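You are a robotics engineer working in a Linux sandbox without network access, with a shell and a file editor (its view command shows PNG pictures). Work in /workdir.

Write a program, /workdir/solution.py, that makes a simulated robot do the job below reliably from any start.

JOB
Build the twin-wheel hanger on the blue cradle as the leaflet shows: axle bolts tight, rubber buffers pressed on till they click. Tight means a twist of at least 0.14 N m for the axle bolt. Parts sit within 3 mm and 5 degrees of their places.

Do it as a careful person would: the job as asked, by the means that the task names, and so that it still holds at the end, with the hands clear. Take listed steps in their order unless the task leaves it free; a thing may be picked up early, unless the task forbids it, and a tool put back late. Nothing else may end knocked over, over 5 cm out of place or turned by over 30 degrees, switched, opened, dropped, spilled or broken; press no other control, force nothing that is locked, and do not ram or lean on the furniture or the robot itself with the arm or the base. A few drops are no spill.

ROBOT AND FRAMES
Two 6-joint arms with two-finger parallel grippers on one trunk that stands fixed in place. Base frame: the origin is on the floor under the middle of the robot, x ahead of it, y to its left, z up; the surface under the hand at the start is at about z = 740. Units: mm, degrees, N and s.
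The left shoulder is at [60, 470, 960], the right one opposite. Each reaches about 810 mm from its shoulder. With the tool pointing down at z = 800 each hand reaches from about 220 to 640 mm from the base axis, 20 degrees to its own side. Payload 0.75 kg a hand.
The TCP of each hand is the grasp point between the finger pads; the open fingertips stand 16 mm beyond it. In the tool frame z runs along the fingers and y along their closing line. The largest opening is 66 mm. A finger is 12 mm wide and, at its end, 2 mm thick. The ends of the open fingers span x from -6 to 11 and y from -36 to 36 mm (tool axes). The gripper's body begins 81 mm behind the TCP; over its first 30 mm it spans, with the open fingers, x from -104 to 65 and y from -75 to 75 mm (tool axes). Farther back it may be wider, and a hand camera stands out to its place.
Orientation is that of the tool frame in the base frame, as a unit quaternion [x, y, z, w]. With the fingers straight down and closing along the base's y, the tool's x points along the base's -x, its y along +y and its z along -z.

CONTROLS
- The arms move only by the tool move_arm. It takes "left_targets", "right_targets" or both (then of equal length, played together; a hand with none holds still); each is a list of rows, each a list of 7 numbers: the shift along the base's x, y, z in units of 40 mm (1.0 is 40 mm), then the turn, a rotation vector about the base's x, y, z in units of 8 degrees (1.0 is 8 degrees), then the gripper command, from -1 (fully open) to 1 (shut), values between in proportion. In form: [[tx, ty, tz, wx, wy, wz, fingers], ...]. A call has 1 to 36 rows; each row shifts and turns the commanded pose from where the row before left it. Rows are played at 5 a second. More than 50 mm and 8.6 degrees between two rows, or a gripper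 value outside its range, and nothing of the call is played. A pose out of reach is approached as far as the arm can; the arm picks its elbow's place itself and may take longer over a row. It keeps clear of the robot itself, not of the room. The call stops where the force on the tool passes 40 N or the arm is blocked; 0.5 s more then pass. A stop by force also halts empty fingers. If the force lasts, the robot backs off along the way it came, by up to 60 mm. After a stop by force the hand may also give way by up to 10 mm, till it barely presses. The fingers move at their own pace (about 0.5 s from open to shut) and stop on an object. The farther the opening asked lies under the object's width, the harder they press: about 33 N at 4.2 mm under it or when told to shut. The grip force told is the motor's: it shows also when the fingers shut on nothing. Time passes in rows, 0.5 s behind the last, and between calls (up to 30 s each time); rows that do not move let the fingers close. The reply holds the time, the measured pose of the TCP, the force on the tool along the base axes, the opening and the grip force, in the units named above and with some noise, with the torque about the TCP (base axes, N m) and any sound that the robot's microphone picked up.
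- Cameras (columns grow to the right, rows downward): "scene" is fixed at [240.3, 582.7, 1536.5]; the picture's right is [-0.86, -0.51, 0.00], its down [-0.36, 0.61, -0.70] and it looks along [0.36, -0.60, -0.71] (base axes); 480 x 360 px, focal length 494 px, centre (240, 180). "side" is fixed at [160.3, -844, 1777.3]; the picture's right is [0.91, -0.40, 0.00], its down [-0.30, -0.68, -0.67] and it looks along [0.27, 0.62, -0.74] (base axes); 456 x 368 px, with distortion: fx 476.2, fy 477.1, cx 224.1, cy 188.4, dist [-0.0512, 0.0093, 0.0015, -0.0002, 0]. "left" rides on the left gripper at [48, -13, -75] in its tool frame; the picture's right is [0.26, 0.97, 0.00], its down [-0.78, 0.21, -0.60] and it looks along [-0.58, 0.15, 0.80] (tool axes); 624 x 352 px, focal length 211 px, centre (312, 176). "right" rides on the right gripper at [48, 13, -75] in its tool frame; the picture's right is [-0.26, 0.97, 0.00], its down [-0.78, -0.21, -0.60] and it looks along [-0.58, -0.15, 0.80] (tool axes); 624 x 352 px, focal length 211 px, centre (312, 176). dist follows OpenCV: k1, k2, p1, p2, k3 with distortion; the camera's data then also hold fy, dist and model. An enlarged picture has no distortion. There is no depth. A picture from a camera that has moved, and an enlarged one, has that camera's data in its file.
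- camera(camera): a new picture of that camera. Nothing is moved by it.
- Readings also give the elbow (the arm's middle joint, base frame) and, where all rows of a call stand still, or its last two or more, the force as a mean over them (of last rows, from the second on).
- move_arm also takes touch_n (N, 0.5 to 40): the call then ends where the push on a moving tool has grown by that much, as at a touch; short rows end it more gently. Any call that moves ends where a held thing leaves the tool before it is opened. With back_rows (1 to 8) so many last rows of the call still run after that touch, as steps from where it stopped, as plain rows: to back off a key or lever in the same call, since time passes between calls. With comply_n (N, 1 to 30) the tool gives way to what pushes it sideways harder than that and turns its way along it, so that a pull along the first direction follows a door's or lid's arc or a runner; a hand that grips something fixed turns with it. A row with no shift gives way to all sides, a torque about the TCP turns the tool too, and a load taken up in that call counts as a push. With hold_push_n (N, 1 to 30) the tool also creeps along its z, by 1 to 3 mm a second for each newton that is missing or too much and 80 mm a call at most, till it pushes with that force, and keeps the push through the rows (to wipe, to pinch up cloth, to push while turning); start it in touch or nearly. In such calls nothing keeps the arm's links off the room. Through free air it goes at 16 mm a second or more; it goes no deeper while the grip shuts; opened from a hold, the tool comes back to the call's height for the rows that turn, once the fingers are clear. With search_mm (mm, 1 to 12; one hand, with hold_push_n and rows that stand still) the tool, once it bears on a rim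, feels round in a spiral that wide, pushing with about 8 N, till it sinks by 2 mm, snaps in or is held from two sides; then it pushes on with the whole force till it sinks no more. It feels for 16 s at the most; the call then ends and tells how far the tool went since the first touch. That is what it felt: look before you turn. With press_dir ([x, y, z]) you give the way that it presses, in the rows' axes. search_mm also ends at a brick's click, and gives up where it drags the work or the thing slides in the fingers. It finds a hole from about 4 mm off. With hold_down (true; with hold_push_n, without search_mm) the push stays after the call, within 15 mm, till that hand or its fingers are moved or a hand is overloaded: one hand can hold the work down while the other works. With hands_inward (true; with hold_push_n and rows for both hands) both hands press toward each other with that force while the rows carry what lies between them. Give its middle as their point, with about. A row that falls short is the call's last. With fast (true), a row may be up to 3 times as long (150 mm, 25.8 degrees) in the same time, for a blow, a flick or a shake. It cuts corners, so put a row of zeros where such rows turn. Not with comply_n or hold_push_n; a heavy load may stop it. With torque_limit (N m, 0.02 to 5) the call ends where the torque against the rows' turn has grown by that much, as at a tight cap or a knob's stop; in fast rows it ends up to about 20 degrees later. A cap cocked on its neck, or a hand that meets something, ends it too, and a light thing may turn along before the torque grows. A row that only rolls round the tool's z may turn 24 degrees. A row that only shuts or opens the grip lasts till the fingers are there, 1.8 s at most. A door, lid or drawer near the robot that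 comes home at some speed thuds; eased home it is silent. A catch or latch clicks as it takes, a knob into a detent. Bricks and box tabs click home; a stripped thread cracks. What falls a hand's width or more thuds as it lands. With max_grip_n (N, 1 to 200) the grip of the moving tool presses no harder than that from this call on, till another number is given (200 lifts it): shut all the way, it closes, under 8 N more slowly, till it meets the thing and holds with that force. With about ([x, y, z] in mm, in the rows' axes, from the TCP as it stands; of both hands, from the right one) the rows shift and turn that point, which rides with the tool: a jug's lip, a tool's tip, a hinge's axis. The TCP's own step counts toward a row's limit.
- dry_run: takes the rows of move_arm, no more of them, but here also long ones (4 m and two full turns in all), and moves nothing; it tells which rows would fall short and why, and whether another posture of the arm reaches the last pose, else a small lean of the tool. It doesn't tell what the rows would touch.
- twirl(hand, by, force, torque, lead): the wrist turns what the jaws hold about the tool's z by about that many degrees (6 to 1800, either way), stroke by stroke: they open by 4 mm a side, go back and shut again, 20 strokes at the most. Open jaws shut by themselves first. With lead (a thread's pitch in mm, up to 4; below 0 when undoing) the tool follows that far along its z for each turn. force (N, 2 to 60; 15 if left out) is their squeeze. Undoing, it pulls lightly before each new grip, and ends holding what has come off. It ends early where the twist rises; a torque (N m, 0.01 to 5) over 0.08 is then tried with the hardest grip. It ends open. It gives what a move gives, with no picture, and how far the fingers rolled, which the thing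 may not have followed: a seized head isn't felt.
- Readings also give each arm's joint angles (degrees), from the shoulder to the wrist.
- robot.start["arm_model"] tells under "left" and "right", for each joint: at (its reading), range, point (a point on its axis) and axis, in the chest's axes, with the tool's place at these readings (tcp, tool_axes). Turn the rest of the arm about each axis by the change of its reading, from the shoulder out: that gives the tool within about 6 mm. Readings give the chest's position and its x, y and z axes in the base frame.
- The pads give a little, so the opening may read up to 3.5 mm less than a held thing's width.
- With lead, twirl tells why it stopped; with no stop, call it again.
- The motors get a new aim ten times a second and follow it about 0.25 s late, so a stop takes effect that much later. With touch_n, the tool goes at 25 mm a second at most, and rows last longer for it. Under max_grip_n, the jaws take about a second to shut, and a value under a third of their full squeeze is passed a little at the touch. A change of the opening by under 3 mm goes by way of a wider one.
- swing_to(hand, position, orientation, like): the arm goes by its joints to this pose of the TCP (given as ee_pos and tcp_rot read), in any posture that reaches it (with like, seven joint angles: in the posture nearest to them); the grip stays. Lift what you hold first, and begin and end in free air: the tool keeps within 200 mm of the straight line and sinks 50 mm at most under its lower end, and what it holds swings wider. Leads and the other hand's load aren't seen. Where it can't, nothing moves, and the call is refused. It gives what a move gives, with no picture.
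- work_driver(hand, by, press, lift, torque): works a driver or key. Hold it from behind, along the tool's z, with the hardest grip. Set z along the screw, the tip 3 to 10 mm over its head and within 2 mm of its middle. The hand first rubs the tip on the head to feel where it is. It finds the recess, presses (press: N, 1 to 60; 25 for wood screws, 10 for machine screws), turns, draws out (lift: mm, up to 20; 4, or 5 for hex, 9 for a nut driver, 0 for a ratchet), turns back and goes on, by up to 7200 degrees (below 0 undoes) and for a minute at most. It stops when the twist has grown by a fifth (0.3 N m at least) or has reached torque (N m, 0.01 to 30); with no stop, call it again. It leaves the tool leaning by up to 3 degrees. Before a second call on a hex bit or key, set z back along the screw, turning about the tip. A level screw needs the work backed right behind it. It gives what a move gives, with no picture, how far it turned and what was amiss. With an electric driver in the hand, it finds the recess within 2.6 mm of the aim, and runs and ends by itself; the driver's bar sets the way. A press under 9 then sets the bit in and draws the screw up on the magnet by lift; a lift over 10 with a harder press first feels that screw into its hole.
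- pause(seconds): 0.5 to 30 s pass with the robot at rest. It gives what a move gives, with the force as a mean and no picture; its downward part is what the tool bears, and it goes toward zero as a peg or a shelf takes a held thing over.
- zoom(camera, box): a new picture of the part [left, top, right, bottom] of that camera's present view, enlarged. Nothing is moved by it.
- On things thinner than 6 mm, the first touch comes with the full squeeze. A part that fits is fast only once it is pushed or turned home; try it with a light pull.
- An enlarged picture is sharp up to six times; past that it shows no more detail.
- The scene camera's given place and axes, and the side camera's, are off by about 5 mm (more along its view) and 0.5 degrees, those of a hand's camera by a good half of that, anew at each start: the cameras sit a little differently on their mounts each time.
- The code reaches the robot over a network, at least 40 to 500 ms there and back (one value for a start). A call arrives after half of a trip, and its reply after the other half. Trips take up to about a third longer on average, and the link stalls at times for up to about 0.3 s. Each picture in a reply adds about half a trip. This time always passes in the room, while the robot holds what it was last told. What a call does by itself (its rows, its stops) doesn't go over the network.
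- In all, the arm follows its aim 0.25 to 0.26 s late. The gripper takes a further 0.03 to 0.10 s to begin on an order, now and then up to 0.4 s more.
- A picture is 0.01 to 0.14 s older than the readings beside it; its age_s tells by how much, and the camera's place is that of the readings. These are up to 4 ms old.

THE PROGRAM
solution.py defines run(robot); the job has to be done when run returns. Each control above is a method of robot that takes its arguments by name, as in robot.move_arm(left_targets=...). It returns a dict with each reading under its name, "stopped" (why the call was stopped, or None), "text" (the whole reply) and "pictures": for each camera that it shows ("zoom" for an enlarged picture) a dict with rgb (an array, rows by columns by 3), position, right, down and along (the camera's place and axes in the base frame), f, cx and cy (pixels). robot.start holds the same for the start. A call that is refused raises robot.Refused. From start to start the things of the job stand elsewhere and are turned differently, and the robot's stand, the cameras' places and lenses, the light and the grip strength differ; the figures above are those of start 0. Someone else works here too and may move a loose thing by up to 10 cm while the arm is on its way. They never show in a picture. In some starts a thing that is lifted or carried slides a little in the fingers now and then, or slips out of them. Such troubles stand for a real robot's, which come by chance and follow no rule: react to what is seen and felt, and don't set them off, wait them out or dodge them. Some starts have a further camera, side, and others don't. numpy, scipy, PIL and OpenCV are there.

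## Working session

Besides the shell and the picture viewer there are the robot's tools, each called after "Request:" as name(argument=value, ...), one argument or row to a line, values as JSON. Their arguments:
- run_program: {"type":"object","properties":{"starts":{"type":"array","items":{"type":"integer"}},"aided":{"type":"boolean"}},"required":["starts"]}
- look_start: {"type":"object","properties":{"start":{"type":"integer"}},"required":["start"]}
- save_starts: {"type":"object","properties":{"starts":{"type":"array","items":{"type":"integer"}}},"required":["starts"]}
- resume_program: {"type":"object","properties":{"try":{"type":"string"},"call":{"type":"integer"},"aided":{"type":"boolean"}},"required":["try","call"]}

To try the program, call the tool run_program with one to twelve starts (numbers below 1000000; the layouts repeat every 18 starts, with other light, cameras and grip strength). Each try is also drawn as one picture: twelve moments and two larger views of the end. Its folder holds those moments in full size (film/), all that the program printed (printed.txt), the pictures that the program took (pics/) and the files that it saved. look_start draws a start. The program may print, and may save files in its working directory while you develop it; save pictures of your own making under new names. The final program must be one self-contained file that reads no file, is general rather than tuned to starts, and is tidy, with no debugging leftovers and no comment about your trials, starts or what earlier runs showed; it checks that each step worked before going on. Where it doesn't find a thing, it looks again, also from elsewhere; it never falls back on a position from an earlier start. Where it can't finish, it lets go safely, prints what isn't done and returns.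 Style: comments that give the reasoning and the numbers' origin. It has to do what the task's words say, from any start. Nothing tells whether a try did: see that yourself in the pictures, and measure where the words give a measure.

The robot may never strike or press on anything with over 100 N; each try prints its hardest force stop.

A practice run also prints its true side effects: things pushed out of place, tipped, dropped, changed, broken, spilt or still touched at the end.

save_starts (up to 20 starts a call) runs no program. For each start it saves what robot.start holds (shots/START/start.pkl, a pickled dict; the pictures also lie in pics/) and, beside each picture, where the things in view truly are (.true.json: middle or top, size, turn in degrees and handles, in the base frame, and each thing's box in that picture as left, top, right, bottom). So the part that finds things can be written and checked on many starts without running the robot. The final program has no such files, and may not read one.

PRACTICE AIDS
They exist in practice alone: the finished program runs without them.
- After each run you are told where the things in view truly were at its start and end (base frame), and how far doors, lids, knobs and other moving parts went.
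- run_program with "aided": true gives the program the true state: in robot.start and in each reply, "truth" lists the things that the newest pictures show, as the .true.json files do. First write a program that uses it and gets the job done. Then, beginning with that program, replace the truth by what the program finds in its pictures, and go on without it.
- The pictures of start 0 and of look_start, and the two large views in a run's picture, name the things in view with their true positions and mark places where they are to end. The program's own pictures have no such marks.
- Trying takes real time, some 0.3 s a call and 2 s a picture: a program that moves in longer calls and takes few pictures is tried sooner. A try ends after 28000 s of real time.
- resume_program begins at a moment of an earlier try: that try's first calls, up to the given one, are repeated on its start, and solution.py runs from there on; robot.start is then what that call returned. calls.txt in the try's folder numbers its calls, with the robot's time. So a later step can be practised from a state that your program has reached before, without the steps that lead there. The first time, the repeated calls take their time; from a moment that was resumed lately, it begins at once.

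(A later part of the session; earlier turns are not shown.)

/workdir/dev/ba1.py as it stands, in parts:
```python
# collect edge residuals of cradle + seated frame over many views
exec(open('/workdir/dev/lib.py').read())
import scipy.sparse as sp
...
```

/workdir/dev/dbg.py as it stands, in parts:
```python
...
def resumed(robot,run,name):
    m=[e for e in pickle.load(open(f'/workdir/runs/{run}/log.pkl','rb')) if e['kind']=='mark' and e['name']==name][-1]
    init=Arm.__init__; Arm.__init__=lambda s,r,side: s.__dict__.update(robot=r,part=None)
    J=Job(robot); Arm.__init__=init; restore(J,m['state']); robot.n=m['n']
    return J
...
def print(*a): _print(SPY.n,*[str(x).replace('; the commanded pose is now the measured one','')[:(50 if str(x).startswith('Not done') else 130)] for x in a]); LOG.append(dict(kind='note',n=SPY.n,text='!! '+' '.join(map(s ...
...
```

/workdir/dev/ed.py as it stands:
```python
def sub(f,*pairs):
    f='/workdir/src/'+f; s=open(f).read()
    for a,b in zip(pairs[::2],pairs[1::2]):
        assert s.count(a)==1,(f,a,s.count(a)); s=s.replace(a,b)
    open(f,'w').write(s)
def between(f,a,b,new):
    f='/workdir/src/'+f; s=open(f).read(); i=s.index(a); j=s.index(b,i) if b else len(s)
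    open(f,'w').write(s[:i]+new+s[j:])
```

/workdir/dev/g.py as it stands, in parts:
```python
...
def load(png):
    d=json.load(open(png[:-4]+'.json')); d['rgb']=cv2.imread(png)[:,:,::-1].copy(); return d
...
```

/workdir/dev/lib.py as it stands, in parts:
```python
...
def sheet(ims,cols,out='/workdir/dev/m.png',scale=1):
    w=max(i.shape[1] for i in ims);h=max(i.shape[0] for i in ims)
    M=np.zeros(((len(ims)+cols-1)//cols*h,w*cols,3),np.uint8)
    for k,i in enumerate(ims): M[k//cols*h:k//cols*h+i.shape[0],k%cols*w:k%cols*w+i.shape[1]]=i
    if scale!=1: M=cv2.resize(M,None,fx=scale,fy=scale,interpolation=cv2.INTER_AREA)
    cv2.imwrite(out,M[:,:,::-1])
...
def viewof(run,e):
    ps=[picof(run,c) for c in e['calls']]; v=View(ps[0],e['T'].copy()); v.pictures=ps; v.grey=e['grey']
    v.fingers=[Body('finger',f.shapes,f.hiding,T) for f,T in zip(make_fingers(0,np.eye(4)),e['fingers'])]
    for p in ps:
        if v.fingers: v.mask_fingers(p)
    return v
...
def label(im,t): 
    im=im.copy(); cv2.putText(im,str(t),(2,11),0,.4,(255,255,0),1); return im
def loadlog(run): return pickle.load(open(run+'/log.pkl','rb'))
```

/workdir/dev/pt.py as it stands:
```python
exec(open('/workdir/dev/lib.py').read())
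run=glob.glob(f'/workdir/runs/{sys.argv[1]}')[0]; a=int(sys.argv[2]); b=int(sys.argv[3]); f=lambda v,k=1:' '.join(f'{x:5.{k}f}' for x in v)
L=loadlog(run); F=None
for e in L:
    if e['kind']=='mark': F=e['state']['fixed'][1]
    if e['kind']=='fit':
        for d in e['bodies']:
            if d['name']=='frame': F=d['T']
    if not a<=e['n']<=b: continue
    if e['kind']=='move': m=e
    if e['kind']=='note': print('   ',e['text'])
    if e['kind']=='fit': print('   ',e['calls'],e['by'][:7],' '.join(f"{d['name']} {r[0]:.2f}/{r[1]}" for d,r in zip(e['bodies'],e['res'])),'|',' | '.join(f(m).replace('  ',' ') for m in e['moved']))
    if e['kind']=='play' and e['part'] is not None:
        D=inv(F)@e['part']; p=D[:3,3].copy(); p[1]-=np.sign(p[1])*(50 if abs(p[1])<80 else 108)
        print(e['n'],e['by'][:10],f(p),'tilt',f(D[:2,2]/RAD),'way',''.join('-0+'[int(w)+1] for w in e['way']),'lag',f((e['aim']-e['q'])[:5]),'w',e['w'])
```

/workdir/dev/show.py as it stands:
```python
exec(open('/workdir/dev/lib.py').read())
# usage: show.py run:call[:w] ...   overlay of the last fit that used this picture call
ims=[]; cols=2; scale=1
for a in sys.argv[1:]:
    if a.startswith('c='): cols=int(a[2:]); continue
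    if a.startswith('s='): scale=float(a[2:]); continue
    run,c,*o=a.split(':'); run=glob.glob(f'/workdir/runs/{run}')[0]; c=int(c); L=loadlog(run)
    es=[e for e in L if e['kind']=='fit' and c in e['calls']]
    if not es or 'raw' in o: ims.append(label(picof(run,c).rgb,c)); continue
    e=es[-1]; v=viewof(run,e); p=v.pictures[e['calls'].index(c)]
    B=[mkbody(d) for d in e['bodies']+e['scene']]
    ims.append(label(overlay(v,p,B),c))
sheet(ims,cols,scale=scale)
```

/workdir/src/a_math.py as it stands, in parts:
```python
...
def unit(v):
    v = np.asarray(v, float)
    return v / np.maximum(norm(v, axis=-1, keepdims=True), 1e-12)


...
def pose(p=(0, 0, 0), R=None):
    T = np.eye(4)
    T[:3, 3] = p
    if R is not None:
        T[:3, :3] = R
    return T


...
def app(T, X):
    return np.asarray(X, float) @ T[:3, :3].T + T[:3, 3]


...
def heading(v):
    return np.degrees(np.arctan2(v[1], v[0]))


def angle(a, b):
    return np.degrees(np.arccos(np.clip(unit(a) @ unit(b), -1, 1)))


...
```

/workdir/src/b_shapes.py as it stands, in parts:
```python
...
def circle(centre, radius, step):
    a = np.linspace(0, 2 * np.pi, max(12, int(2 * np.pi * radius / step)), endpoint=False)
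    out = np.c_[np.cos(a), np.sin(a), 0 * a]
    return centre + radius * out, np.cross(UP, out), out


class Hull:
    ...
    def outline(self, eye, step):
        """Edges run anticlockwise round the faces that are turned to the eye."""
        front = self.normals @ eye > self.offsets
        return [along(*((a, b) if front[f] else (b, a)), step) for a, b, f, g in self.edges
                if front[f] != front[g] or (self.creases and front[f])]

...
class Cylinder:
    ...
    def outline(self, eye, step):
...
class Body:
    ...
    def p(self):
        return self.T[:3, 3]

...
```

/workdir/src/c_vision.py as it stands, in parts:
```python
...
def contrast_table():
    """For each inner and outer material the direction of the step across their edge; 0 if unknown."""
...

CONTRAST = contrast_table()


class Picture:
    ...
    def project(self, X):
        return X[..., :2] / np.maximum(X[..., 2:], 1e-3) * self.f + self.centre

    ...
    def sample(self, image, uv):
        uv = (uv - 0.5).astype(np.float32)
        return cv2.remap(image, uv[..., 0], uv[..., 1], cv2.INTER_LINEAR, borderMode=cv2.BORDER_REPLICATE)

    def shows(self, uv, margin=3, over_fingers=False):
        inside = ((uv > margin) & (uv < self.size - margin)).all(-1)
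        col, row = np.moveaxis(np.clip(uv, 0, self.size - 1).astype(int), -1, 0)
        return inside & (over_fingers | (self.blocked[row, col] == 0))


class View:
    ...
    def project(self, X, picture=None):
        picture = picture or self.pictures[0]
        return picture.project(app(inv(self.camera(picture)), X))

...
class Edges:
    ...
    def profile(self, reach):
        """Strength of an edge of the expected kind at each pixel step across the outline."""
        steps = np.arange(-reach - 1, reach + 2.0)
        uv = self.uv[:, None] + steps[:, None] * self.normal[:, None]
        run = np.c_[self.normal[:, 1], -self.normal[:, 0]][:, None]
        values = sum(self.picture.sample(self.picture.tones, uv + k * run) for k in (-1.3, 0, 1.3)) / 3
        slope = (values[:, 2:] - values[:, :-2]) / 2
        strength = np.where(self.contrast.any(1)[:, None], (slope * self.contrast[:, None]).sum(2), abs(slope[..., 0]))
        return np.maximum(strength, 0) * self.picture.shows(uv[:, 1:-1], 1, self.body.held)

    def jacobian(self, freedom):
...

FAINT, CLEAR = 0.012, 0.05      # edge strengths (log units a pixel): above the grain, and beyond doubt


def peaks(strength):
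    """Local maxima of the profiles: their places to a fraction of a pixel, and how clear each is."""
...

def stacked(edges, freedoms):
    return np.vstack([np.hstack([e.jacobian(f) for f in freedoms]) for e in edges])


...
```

```bash
cd /workdir; python3 dev/pt.py 021_start116 438 462 | cut -c1-120;  python3 dev/pt.py 021_start116 581 604 | cut -c1-120; python3 dev/show.py 021_start116:436 021_start116:438 021_start116:579 021_start116:581 c=2
```

```text
    [437, 438] sight cradle 0.91/122 frame 0.89/277 |  -0.3 -0.1 -1.0 -0.1  0.1 -0.0 |  -0.2 -0.0  0.0 -0.0 -0.0  0.2
    [435, 436] measure bush 0.73/230 |  0.0 -0.0 -0.1  1.3  0.9  0.6
    [437, 438] measure bush 0.73/230 |  0.0 -0.0 -0.1  1.3  0.9  0.6
    [435, 436] measure bush 0.73/230 |  0.0 -0.0 -0.1  1.2  0.9  0.6
    [437, 438] measure bush 0.73/230 |  0.0 -0.0 -0.1  1.2  0.9  0.6
439 nudge<brin  -0.1   2.2  33.8 tilt  -1.1  -1.4 way +++--- lag   0.3  -0.6  -0.3  -0.2  -0.4 w 20.8
440 nudge<brin  -1.7   0.4  30.9 tilt  -0.7  -0.7 way +++--- lag   0.3  -0.5  -0.6   0.2  -0.3 w 20.8
441 nudge<sett  -1.1   1.4  27.2 tilt  -0.6  -0.9 way ++++-- lag   0.3  -0.9  -0.5   0.2  -0.6 w 20.8
442 nudge<sett  -0.0  -0.0  27.8 tilt  -0.8  -0.5 way ++++-- lag   0.3  -0.9  -0.3   0.4  -0.7 w 20.8
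443 nudge<sett   0.1  -0.0  27.9 tilt  -0.8  -0.5 way ++++-- lag   0.3  -0.9  -0.3   0.4  -0.8 w 20.8
444 nudge<sett   2.5  -0.8  29.1 tilt  -1.4  -0.4 way ++++-- lag   0.3  -1.0  -0.1  -0.1  -0.5 w 20.8
445 nudge<lowe   0.5  -0.6  28.4 tilt  -0.8  -0.2 way +++-+- lag   0.2  -1.0   0.1   0.2  -0.5 w 20.8
446 nudge<lowe   0.4  -0.5  28.2 tilt  -0.7  -0.2 way +++-+- lag   0.3  -0.9   0.2   0.2  -0.5 w 20.8
447 nudge<lowe   0.5  -0.9  26.9 tilt  -1.0  -0.1 way +++-+- lag   0.3  -0.8  -0.1  -0.0   0.1 w 20.8
448 nudge<lowe   0.5  -0.3  26.6 tilt  -0.9  -0.2 way +++-+- lag   0.3  -0.8   0.1  -0.1  -0.0 w 20.5
449 nudge<lowe   0.9   0.0  26.4 tilt  -1.0  -0.3 way +++-+- lag   0.3  -0.7   0.1  -0.3   0.0 w 20.3
450 nudge<lowe   1.3   0.5  26.3 tilt  -1.0  -0.3 way +++-+- lag   0.2  -0.6   0.1  -0.5   0.0 w 19.8
451 nudge<lowe   1.2   0.4  26.3 tilt  -0.9  -0.2 way +++--- lag   0.2  -0.5   0.2  -0.6  -0.2 w 19.8
452 nudge<lowe   1.1   0.6  26.3 tilt  -0.7  -0.0 way +++-+- lag   0.1  -0.5   0.3  -0.7  -0.1 w 19.8
453 nudge<lowe   1.0   0.6  26.1 tilt  -0.6   0.1 way +++-+- lag   0.1  -0.5   0.3  -0.8  -0.1 w 19.8
454 nudge<lowe   1.0   0.5  26.1 tilt  -0.4   0.2 way +++-+- lag   0.0  -0.6   0.5  -0.8  -0.1 w 19.8
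455 nudge<lowe   0.8   0.5  26.0 tilt  -0.1   0.9 way +++-+- lag  -0.2  -0.4   0.2  -0.4   0.3 w 19.8
456 nudge<lowe   0.7   0.6  26.0 tilt   0.0   0.7 way +++-+- lag  -0.1  -0.5   0.5  -0.6   0.0 w 19.8
457 nudge<lowe   0.3   0.8  26.0 tilt   0.1   1.1 way +++-+- lag  -0.2  -0.3  -0.0  -0.7   0.5 w 19.8
458 nudge<lowe  -0.3   1.3  26.0 tilt   0.5   1.1 way +++--- lag  -0.3  -0.3   0.2  -0.7  -0.2 w 19.8
459 nudge<lowe  -0.1   1.1  26.0 tilt   0.6   1.5 way +++--- lag  -0.4  -0.3   0.1  -0.5  -0.4 w 19.8
460 nudge<lowe   0.5   0.2  26.0 tilt   0.5   1.8 way +++--- lag  -0.4  -0.3   0.2  -0.5  -0.5 w 19.8
461 nudge<lowe   0.6   0.1  25.8 tilt   0.6   2.0 way +++--- lag  -0.5  -0.3   0.0  -0.3  -0.3 w 19.8
462 nudge<lowe   0.7  -0.0  25.8 tilt   0.6   2.0 way +++--- lag  -0.5  -0.3   0.1  -0.3  -0.3 w 19.8
    [580, 581] sight cradle 0.92/119 frame 0.88/295 |  -0.8 -0.8 -1.5  0.0  0.2 -0.1 |  -0.1  0.0  0.0 -0.0 -0.0  0.2
    [578, 579] measure bush 0.72/231 |  0.1  0.1 -0.0  0.9 -2.8  0.5
    [580, 581] measure bush 0.72/231 |  0.1  0.1 -0.0  0.9 -2.8  0.5
    [578, 579] measure bush 0.72/231 |  0.1  0.1 -0.0  0.8 -2.9  0.5
    [580, 581] measure bush 0.72/231 |  0.1  0.1 -0.0  0.8 -2.9  0.5
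582 nudge<brin  -2.1   2.0  29.5 tilt   2.9  -2.1 way -+++-- lag  -0.4  -0.8  -0.5   0.2  -0.3 w 19.8
583 nudge<brin  -0.7   0.0  30.0 tilt   2.5  -1.6 way -+++-- lag  -0.4  -0.8  -0.6   0.3  -0.2 w 19.8
584 nudge<sett  -0.7  -0.1  29.9 tilt   2.5  -1.6 way -+++-- lag  -0.4  -0.8  -0.6   0.5  -0.3 w 19.8
585 nudge<sett   1.1  -0.5  30.7 tilt   1.9  -1.6 way -+++-- lag  -0.4  -0.8  -0.6  -0.0   0.0 w 19.8
586 nudge<sett   0.6   0.1  30.3 tilt   1.9  -1.8 way -++++- lag  -0.4  -0.8  -0.6  -0.1   0.2 w 19.8
587 nudge<sett  -0.2  -0.5  29.7 tilt   2.1  -1.8 way -++++- lag  -0.3  -0.9  -0.5  -0.0   0.1 w 19.8
588 nudge<lowe  -0.5  -0.6  29.5 tilt   2.1  -1.8 way -+++-- lag  -0.3  -0.7  -0.5   0.1  -0.1 w 19.8
589 nudge<lowe  -0.3  -0.6  28.8 tilt   1.9  -1.8 way -+++-- lag  -0.3  -0.6  -0.7   0.2   0.2 w 19.8
590 nudge<lowe  -0.1  -0.8  28.3 tilt   1.8  -1.8 way -+++-- lag  -0.3  -0.5  -0.8   0.2   0.3 w 19.8
591 nudge<lowe  -0.5   1.4  25.2 tilt   2.0  -2.4 way -+++-- lag  -0.3  -0.6  -0.8   0.1   0.1 w 19.8
592 nudge<lowe  -0.7   1.3  23.0 tilt   2.1  -2.6 way -+++-- lag  -0.3  -0.8  -0.6   0.1  -0.4 w 19.8
593 nudge<lowe   0.7   0.3  23.1 tilt   1.8  -2.1 way -+++-- lag  -0.4  -0.7  -0.6  -0.0  -0.2 w 20.0
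594 nudge<lowe   1.2  -0.1  23.0 tilt   1.7  -1.9 way -+++-- lag  -0.4  -0.6  -0.6  -0.1  -0.0 w 20.0
595 nudge<lowe   0.2  -0.2  21.5 tilt   1.9  -1.9 way -+++-- lag  -0.5  -0.7  -0.5   0.1  -0.1 w 20.0
596 nudge<lowe   0.2  -0.2  21.4 tilt   1.9  -2.1 way -+++-- lag  -0.4  -0.6  -0.3  -0.0  -0.3 w 20.0
597 nudge<lowe   0.7  -0.1  20.5 tilt   1.7  -1.9 way -+++-- lag  -0.5  -0.4  -0.7  -0.2   0.3 w 20.0
598 nudge<lowe   0.3   0.1  19.7 tilt   1.9  -2.0 way -+++-- lag  -0.5  -0.4  -0.6   0.0   0.1 w 20.0
599 nudge<lowe  -0.0   0.2  18.1 tilt   1.9  -2.0 way -+++-- lag  -0.5  -0.4  -0.7  -0.0   0.3 w 19.8
600 nudge<lowe  -0.1   0.1  16.9 tilt   1.9  -2.0 way -+++-- lag  -0.5  -0.4  -0.8  -0.1   0.3 w 19.8
601 nudge<lowe  -0.3  -0.1  15.6 tilt   2.1  -1.9 way -+++-- lag  -0.6  -0.3  -0.7   0.1   0.3 w 19.8
602 nudge<lowe  -0.3   0.1  14.1 tilt   2.1  -1.9 way -+++-- lag  -0.6  -0.3  -0.8   0.1   0.4 w 19.8
603 nudge<lowe  -0.5   0.2  11.3 tilt   2.2  -2.1 way -+++-- lag  -0.5  -0.6  -0.6  -0.1   0.2 w 19.8
604 nudge<lowe  -0.8   0.2   9.3 tilt   2.3  -2.1 way -+++-- lag  -0.5  -0.6  -0.6   0.0   0.2 w 19.8
```

View /workdir/dev/m.png

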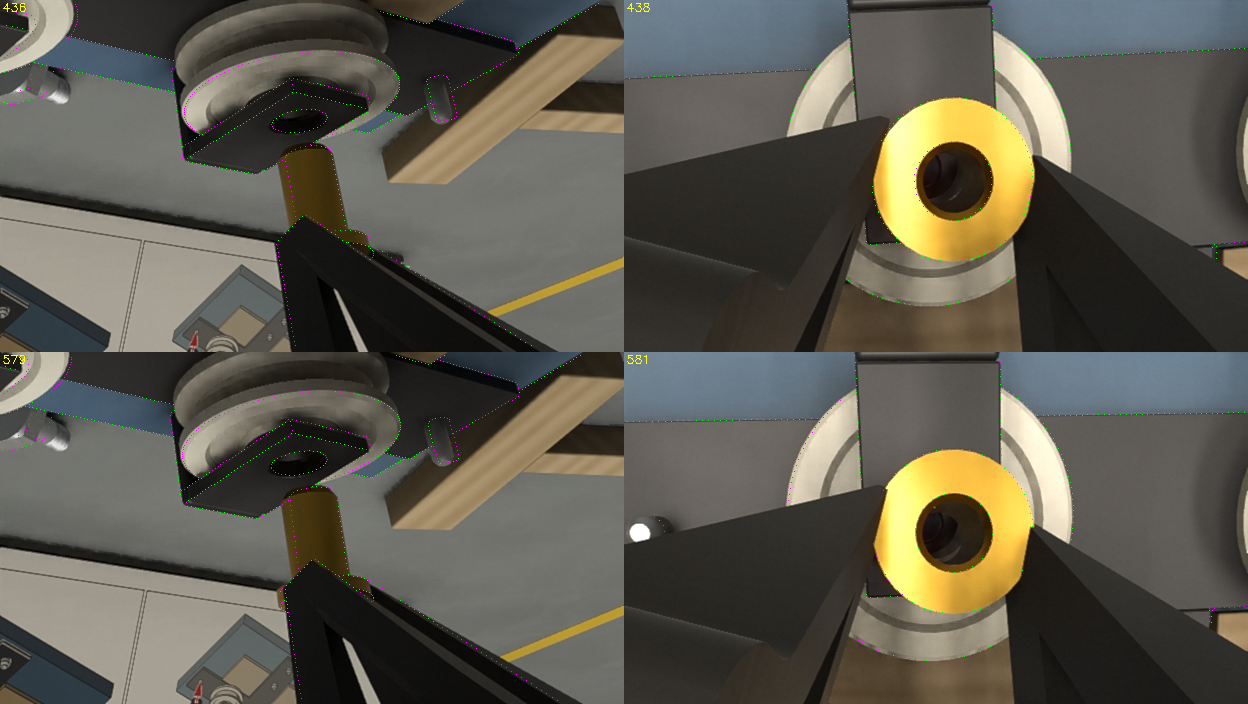

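```bash
cd /workdir; cat > dev/prof.py <<'E'
# rectified side view of a held part: image plane through its axis, 12 px/mm
exec(open('/workdir/dev/lib.py').read())
ims=[]
for a in sys.argv[1:]:
    run,c,*nm=a.split(':'); run=glob.glob(f'/workdir/runs/{run}')[0]; c=int(c); L=loadlog(run)
    e=[e for e in L if e['kind']=='fit' and c in e['calls'] and (not nm or e['bodies'][0]['name']==nm[0])][-1]; v=viewof(run,e); p=v.pictures[e['calls'].index(c)]
    T=e['bodies'][0]['T']; ax=T[:3,2]; side=unit(np.cross(ax,v.p-T[:3,3])); S=11
    u,z=np.meshgrid(np.arange(-14,14,1/S),np.arange(44,-12,-1/S)); X=T[:3,3]+u[...,None]*side+z[...,None]*ax
    im=p.sample(p.rgb,v.project(X,p)); im=(255*(im/255.)**.6).astype(np.uint8)
    for k in range(-12,13,2):
        for zz in range(-10,44,5): cv2.circle(im,(int((k+14)*S),int((44-zz)*S)),1 if k else 2,(0,255,255) if zz else (255,0,0),-1)
    ims.append(label(im,f'{c} {angle(ax,v.p-T[:3,3]):.0f}'))
sheet(ims,4)
E
python3 dev/prof.py 021_start116:276 021_start116:436 021_start116:494 021_start116:579
```

```text
(no output)
```

View /workdir/dev/m.png

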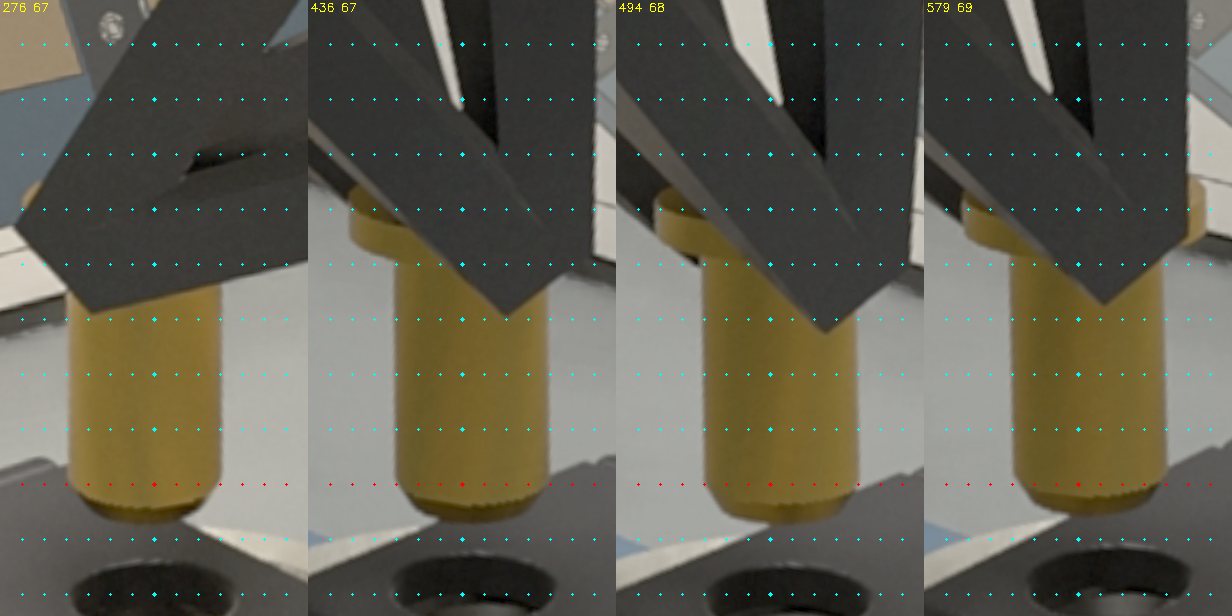

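```bash
cd /workdir; python3 - <<'E'
import pickle,glob
for r in sorted(glob.glob('runs/01[7-9]*')+glob.glob('runs/020*')+glob.glob('runs/021_start1[12][680]')):
    L=pickle.load(open(r+'/log.pkl','rb')); out=[]
    for a,b in zip(L,L[1:]):
        if a['kind']==b['kind']=='fit' and a['by']==b['by']=='measure_hold' and a['calls']!=b['calls'] and a['calls'][0]<b['calls'][0]<a['calls'][0]+3: out.append((a['bodies'][0]['name'],a['calls'][-1],round(a['res'][0][0],2)))
    print(r,sorted(set(out)))
E
```

```text
runs/017_start0 [('bush', 211, 0.84), ('bush', 273, 0.73), ('washer', 332, 0.84)]
runs/018_start0 [('bolt', 490, 0.68), ('buffer', 406, 0.82), ('washer', 329, 0.86), ('washer', 368, 0.77)]
runs/019_start0 []
runs/020_start0 []
runs/021_start110 []
runs/021_start116 [('bolt', 792, 0.55), ('bolt', 792, 0.56), ('bush', 276, 0.6), ('bush', 276, 0.62), ('bush', 338, 0.46), ('bush', 338, 0.47), ('bush', 436, 0.73), ('bush', 494, 0.77), ('bush', 579, 0.72), ('bush', 630, 0.54)]
runs/021_start118 [('bush', 247, 0.7), ('bush', 247, 0.71), ('bush', 304, 0.74), ('bush', 304, 0.75), ('bush', 364, 0.65), ('bush', 364, 0.66)]
runs/021_start120 [('bush', 227, 0.64), ('bush', 227, 0.66), ('bush', 280, 0.51), ('bush', 280, 0.61)]
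```

```bash
cd /workdir; python3 dev/prof.py 018_start0:490:bolt 021_start116:792:bolt 018_start0:406:buffer 018_start0:368:washer
```

```text
(no output)
```

View /workdir/dev/m.png

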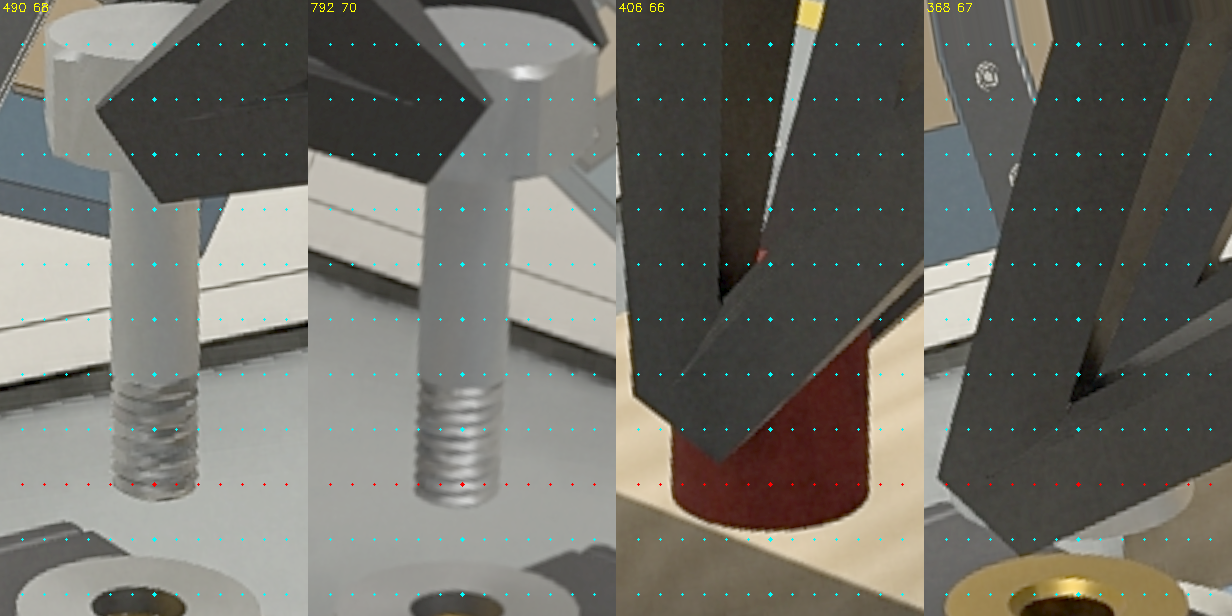

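```bash
cd /workdir; cp -r src /tmp/src_bak_0430; grep -n "peaks\|profile(" src/*.py dev/lib.py dev/ba1.py; cat src/f_find.py; cat dev/ed.py
```

```text
src/c_vision.py:120:    def profile(self, reach):
src/c_vision.py:170:def peaks(strength):
src/c_vision.py:186:    strength = np.vstack([e.profile(reach) for e in edges])
src/c_vision.py:228:        place, clear = peaks(np.vstack([e.profile(8) for e in edges]))
dev/lib.py:12:        pl,cl=peaks(e.profile(3)); ok=((abs(pl)<1.3)&(cl>.25)).any(1)
dev/ba1.py:34:            pl,cl=peaks(E.profile(7)); w=cl*np.maximum(1-(pl/5.5)**2,0)**2; k=w.argmax(1); r=pl[np.arange(len(E)),k]; c=cl[np.arange(len(E)),k]


# ----------------------------------------------------------------------------------------------
# Finding things: patches of the right colour and shape in a map of the bench give first guesses
# ----------------------------------------------------------------------------------------------

CELL = 3.0
GRID = np.stack(np.meshgrid(np.arange(200, 800, CELL), np.arange(-600, 600, CELL), [0.0], indexing='ij'), -1)[:, :, 0]


def ramp(x, zero, one):
    return np.clip((x - zero) / (one - zero), 0, 1)


def bench_map(view, z):
    """The view's tones as if everything lay at this height, and where it shows the bench at all."""
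    picture = view.pictures[0]
    uv = view.project(GRID + z * UP)
    return picture.sample(picture.tones, uv), picture.shows(uv) & (app(inv(view.T), GRID + z * UP)[..., 2] > 0)


def likeness(t, material):
    """From 0 to 1, how much tones (taken against the bench's grey) look like a material."""
    light, warm, purple = np.moveaxis(t, -1, 0)
    plain = ramp(abs(warm), 0.45, 0.3)
    return dict(blue=ramp(warm, -0.25, -0.5), dark=ramp(light - 2 * purple, -0.15, -0.45) * plain,
                white=ramp(light, 0.15, 0.3) * plain, zinc=ramp(light, -0.05, 0.15) * ramp(abs(warm), 0.3, 0.15),
                wood=ramp(warm, 0.25, 0.4), red=ramp(purple, 0.4, 0.8) * ramp(warm, 0.4, 0.8),
                brass=ramp(warm, 1.0, 1.4) * ramp(purple, 0.2, 0))[material]


def footprint(body, yaw):
    """A template: positive where the body shows its main material from above, negative in a band round it."""
    reach, band = (15, 7) if isinstance(body, Part) else (50, 9)
    xy = np.stack(np.meshgrid(*[np.arange(-reach, reach + 1) * CELL] * 2, [0.0], indexing='ij'), -1).reshape(-1, 3)
    eye = 1e5 * UP
    depth, seen = cast([Body('', body.shapes, body.hiding, pose(R=rz(yaw)))], eye, unit(xy - eye))
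    inside = (seen == body.shapes[0].material).reshape(2 * reach + 1, -1)
    covered = np.isfinite(depth).reshape(inside.shape).astype(np.uint8)
    around = cv2.dilate(covered, np.ones((band, band))) > covered
    return np.float32(inside / inside.sum() - around / around.sum())


def open_map(view, z, known):
    """Tones against the bench's grey, and the cells that are in view and not taken by known things."""
    t, seen = bench_map(view, z)
    taken = np.zeros(seen.shape, np.uint8)
    taken[seen] = cast(known, view.p, unit(GRID[seen] + z * UP - view.p))[0] < np.inf
    return t - view.grey, seen & (cv2.dilate(taken, np.ones((3, 3))) == 0)


def apart(found, distance):
    """The best of the scored places, best first, less those that lie near a better one."""
    best = []
    for guess in sorted(found, key=lambda g: -g[0]):
        if all(norm(guess[1] - other[1]) > distance for other in best):
            best.append(guess)
    return best


def matches(view, body, z, yaws, known, least=0.35):
    """Where the body's footprint matches the map: score (1 at best), place and yaw."""
    t, free = open_map(view, z, known)
    vote = np.float32((likeness(t, list(COLOURS)[body.shapes[0].material]) - 0.5) * free)
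    scores = np.array([cv2.filter2D(vote, -1, footprint(body, yaw), borderType=cv2.BORDER_CONSTANT) for yaw in yaws])
    score = scores.max(0)
    tops = np.argwhere((score == cv2.dilate(score, np.ones((9, 9)))) & (score > least))
    return apart([(score[i, j], GRID[i, j] + z * UP, yaws[scores[:, i, j].argmax()]) for i, j in tops], 20)


def specks(view, known):
    """Steel has no colour of its own. It shows as a speck of light and dark, as big as a bolt, on plain bench."""
    z = BENCH + 8
    t, free = open_map(view, z, known)
    around = cv2.medianBlur(np.uint8(np.clip(128 + 80 * t[..., 0], 0, 255)), 15) / 80 - 1.6
    free &= (abs(t[..., 1]) < 0.4) & (norm(GRID[..., :2] - view.p[:2], axis=-1) < 1.3 * (view.p[2] - z))
    contrast, found = abs(t[..., 0] - around) * free, []
    for level in (0.07, 0.11, 0.17, 0.25):
        mask = cv2.morphologyEx(np.uint8(contrast > level), cv2.MORPH_CLOSE, np.ones((3, 3)))
        mask = cv2.morphologyEx(mask, cv2.MORPH_OPEN, np.ones((2, 2)))
        for contour in cv2.findContours(cv2.dilate(mask, np.ones((3, 3))), cv2.RETR_EXTERNAL, cv2.CHAIN_APPROX_NONE)[0]:
            (j, i), size, _ = cv2.minAreaRect(contour)
            width, length = (np.sort(size) - 1) * CELL
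            speck = cv2.drawContours(np.zeros_like(mask), [contour], 0, 1, -1)
            ring = (cv2.dilate(speck, np.ones((7, 7))) > speck) & free
            if 28 < length < 62 and 9 < width < 38 and ring.any() and -0.6 < np.median(t[ring, 0]) < 0.3:
                alone = 1 - np.sqrt((contrast[ring] ** 2).mean() / (contrast[speck & mask > 0] ** 2).mean())
                found.append((alone * np.exp(-((length - 44) / 14) ** 2 - ((width - 22) / 12) ** 2), GRID[round(i), round(j)] + z * UP, 0))
    return apart([guess for guess in found if guess[0] > 0.15], 25)


def match_bolt(view, place, floor, known):
    """The poses of a lying bolt near a place that look most like the picture, each with its correlation.

    A bolt's outline is faint against the bench, but its shading is steady: bright steel is the lighter, the
    higher the ray points that it mirrors. That is drawn for each heading and slid over the picture."""
    bolt, picture, step, half = Part('bolt'), view.pictures[-1], 0.8, 38
    X = place + np.stack(np.meshgrid(*[np.arange(-70, 71) * step] * 2, [0.0]), -1)[:, :, 0] @ turn_onto(UP, view.p - place).T
    rays, uv = unit(X - view.p), view.project(X, picture)
    t = picture.sample(cv2.GaussianBlur(picture.tones, (0, 0), 0.4 * step * picture.f / norm(view.p - place)), uv) - view.grey

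    def grown(mask, mm):
        return cv2.distanceTransform(np.uint8(~mask), cv2.DIST_L2, 3) * step <= mm

    def detail(image, valid):
        blurred = [cv2.GaussianBlur(np.float32(x), (0, 0), 4 / step) for x in (image * valid, valid)]
        return np.float32(np.clip(image - blurred[0] / (blurred[1] + 1e-3), -0.4, 0.4) * valid)

    others = np.isfinite(cast(known, view.p, rays.reshape(-1, 3))[0]).reshape(uv.shape[:2]) & (floor < BENCH + 1)
    plain = picture.shows(uv) & ~grown(others, 1.5) & ~grown(abs(t[..., 1]) > 0.45, 1)
    seen = detail(t[..., 0], plain)
    found, middle = [], rays[70 - half:71 + half, 70 - half:71 + half]
    for yaw in range(0, 360, 10):
        bolt.T = pose([*place[:2], floor]) @ bolt.resting(80, yaw)
        depth = cast([bolt], view.p, middle.reshape(-1, 3))[0].reshape(middle.shape[:2])
        own = np.isfinite(depth)
        normals = unit(np.cross(*np.gradient(middle * np.where(own, depth, depth[own].max())[..., None], axis=(0, 1))))
        mirrored = middle[..., 2] - 2 * (middle * normals).sum(-1) * normals[..., 2]
        drawn = np.where(own, 0.28 * mirrored - 0.2 + 0.6 * np.maximum(mirrored, 0) ** 4, -0.15 * grown(own, 2.5))
        window = np.float32(grown(own, 9))
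        drawn = detail(cv2.GaussianBlur(drawn, (0, 0), 0.6), np.ones_like(own))
        slide = lambda image, template: cv2.matchTemplate(image, template, cv2.TM_CCORR)
        score = slide(seen, drawn) / np.sqrt((slide(seen ** 2, window) + 1) * (drawn ** 2).sum())
        i, j = np.unravel_index(score.argmax(), score.shape)
        ray = rays[i + half, j + half]
        found.append((score[i, j], pose(view.p + ray * (place[2] - view.p[2]) / ray[2] - place) @ bolt.T))
    tops = [this for i, this in enumerate(found) if this[0] >= max(found[i - 1][0], found[(i + 1) % len(found)][0], 0.25)]
    return sorted(tops, key=lambda top: -top[0])[:4]
def sub(f,*pairs):
    f='/workdir/src/'+f; s=open(f).read()
    for a,b in zip(pairs[::2],pairs[1::2]):
        assert s.count(a)==1,(f,a,s.count(a)); s=s.replace(a,b)
    open(f,'w').write(s)
def between(f,a,b,new):
    f='/workdir/src/'+f; s=open(f).read(); i=s.index(a); j=s.index(b,i) if b else len(s)
    open(f,'w').write(s[:i]+new+s[j:])
```

```bash
cd /workdir; python3 - <<'E'
exec(open('dev/ed.py').read())
sub('c_vision.py','''"""Strength of an edge of the expected kind at each pixel step across the outline."""''','''"""Strength of an edge of the expected kind at each pixel step across the outline, and the brightness there."""''',
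'''        return np.maximum(strength, 0) * self.picture.shows(uv[:, 1:-1], 1, self.body.held)
''','''        return np.maximum(strength, 0) * self.picture.shows(uv[:, 1:-1], 1, self.body.held), np.exp(values[:, 1:-1, 0])

    def peaks(self, reach):
        """The edges in each profile: their places to a fraction of a pixel, and how clear each is. The place
        is taken from the plain brightness, as its logarithm pulls a blurred edge toward the darker side."""
        strength, brightness = self.profile(reach)
        slope, strength = strength * brightness, strength[:, 1:-1]
        left, mid, right = slope[:, :-2], slope[:, 1:-1], slope[:, 2:]
        is_peak = (mid > left) & (mid >= right) & (strength > FAINT)
        place = np.arange(1 - reach, reach) + 0.5 * (left - right) / np.minimum(left - 2 * mid + right, -1e-9) * is_peak
        return place, is_peak * strength / (strength + CLEAR)
''','''FAINT, CLEAR = 0.012, 0.05      # edge strengths (log units a pixel): above the grain, and beyond doubt


''','',
'''CONTRAST = contrast_table()
''','''CONTRAST = contrast_table()
FAINT, CLEAR = 0.012, 0.05      # edge strengths (log units a pixel): above the grain, and beyond doubt
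''','e.profile(reach) for e in edges','e.profile(reach)[0] for e in edges',
'place, clear = peaks(np.vstack([e.profile(8) for e in edges]))','place, clear = map(np.vstack, zip(*(e.peaks(8) for e in edges)))')
between('c_vision.py','def peaks(strength):','def stacked','')
E
sed -i 's/peaks(e.profile(3))/e.peaks(3)/' dev/lib.py; sed -i 's/peaks(E.profile(7))/E.peaks(7)/' dev/ba1.py; python3 dev/ba1.py | tail -1; python3 dev/ba2.py bar.y1 forkhole.x bar.z1
```

```text
/workdir/runs/021_start120 103
before 0.7456117203332645 after 0.8529299713173231

bar: round +0.37(0.15)  x0 -0.06(0.04)  x1 +0.08(0.03)  y1 +0.00(0.01)  z0 -0.05(0.13)  z1 -0.00(0.01)  
base: round +1.52(0.34)  x0 -0.56(0.11)  x1 +0.54(0.08)  y1 +0.16(0.08)  z0 +0.14(0.24)  z1 +0.18(0.14)  
foot: round +0.07(0.82)  x1 -0.38(0.81)  y0 +0.08(0.27)  y1 +0.02(0.20)  z0 -0.07(0.43)  
forkhole: r +0.32(0.02)  x +0.00(0.01)  y -0.03(0.03)  z1 +0.19(0.07)  
forktop: round +0.84(0.07)  x0 -0.05(0.03)  x1 -0.31(0.04)  y0 +0.02(0.02)  y1 +0.16(0.02)  z0 +0.13(0.08)  z1 +0.25(0.07)  
holeA: r +0.45(0.10)  x +0.17(0.15)  z1 -0.11(0.29)  
holeB: r +0.48(0.12)  x +0.13(0.18)  z1 -0.18(0.30)  
pad: round +1.03(0.18)  x0 -0.62(0.07)  x1 -0.48(0.06)  y0 -0.55(0.04)  y1 -0.30(0.05)  z0 +0.48(0.13)  z1 +0.54(0.11)  
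pinA: r -0.68(0.18)  x -0.62(0.16)  z1 +0.70(0.29)  
pinB: r -0.69(0.18)  x -0.59(0.17)  z1 +0.73(0.29)  
stud: r -0.43(0.03)  x -0.12(0.05)  y -1.25(0.06)  z0 -0.53(0.10)  z1 +0.29(0.10)  
tail: round +2.91(0.47)  x0 +0.22(0.14)  y1 +0.05(0.07)  z0 -1.79(0.28)  z1 +1.95(0.26)  
thread: r +0.76(0.14)  x -0.08(0.13)  y +0.01(0.44)  z1 -0.38(0.43)  
wall: round +0.56(0.34)  x1 -0.46(0.08)  y0 +0.15(0.13)  y1 +0.03(0.11)  z0 +0.58(0.13)  
bias: bias +0.00(1.00)  
```

```bash
cd /workdir; python3 dev/ba2.py forkhole.y forkhole.x bar.z1 | grep "bar\|stud\|base"; cat > dev/stud.py <<'E'
exec(open('/workdir/dev/lib.py').read())
ims=[]
for run in sorted(glob.glob('/workdir/runs/01[78]*')+glob.glob('/workdir/runs/021_start1[12][680]')):
    for e in loadlog(run):
        if e['kind']=='fit' and e['by']=='sight' and len(e['bodies'])==2 and e['res'][1][0]>.6 and len(ims)<200:
            v=viewof(run,e); p=v.pictures[-1]
            for s in (1,-1):
                T=e['bodies'][1]['T']@pose([0,s*108,0]); ax=T[:3,2]; side=unit(np.cross(ax,v.p-T[:3,3])); S=9
                if not p.shows(v.project(app(T,[[0,0,0],[0,0,18]]),p),20).all(): continue
                up=unit(np.cross(v.p-T[:3,3],side))
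                u,z=np.meshgrid(np.arange(-11,11,1/S),np.arange(13,-13,-1/S)); X=app(T,[0,0,10])+u[...,None]*side+z[...,None]*up
                im=p.sample(p.rgb,v.project(X,p)); im=(255*(im/255.)**.6).astype(np.uint8)
                for h in (4,15.5):
                    for P in app(T,circle(np.array([0,0,h]),3,1.2)[0]):
                        d=P-v.p; n=unit(v.p-T[:3,3]); P=v.p+d*((app(T,[0,0,10])-v.p)@n)/(d@n)-app(T,[0,0,10]); cv2.circle(im,(int((P@side+11)*S),int((13-P@up)*S)),1,(255,0,0),-1)
                ims.append(label(im,f"{run[-3:]}:{e['calls'][-1]} {s} {angle(ax,v.p-T[:3,3]):.0f} az{heading(v.p-T[:3,3]):.0f}"))
print(len(ims)); sheet(ims[::max(len(ims)//18,1)][:18],6)
E
python3 dev/stud.py
```

```text
bar: round +0.42(0.15)  x0 -0.08(0.04)  x1 +0.11(0.04)  y1 +0.12(0.07)  z0 -0.09(0.13)  z1 -0.00(0.01)  
base: round +1.52(0.34)  x0 -0.67(0.13)  x1 +0.59(0.08)  y1 +0.27(0.10)  z0 +0.13(0.24)  z1 +0.16(0.14)  
stud: r -0.43(0.03)  x -0.11(0.05)  y -1.16(0.07)  z0 -0.54(0.10)  z1 +0.28(0.10)  
32
```

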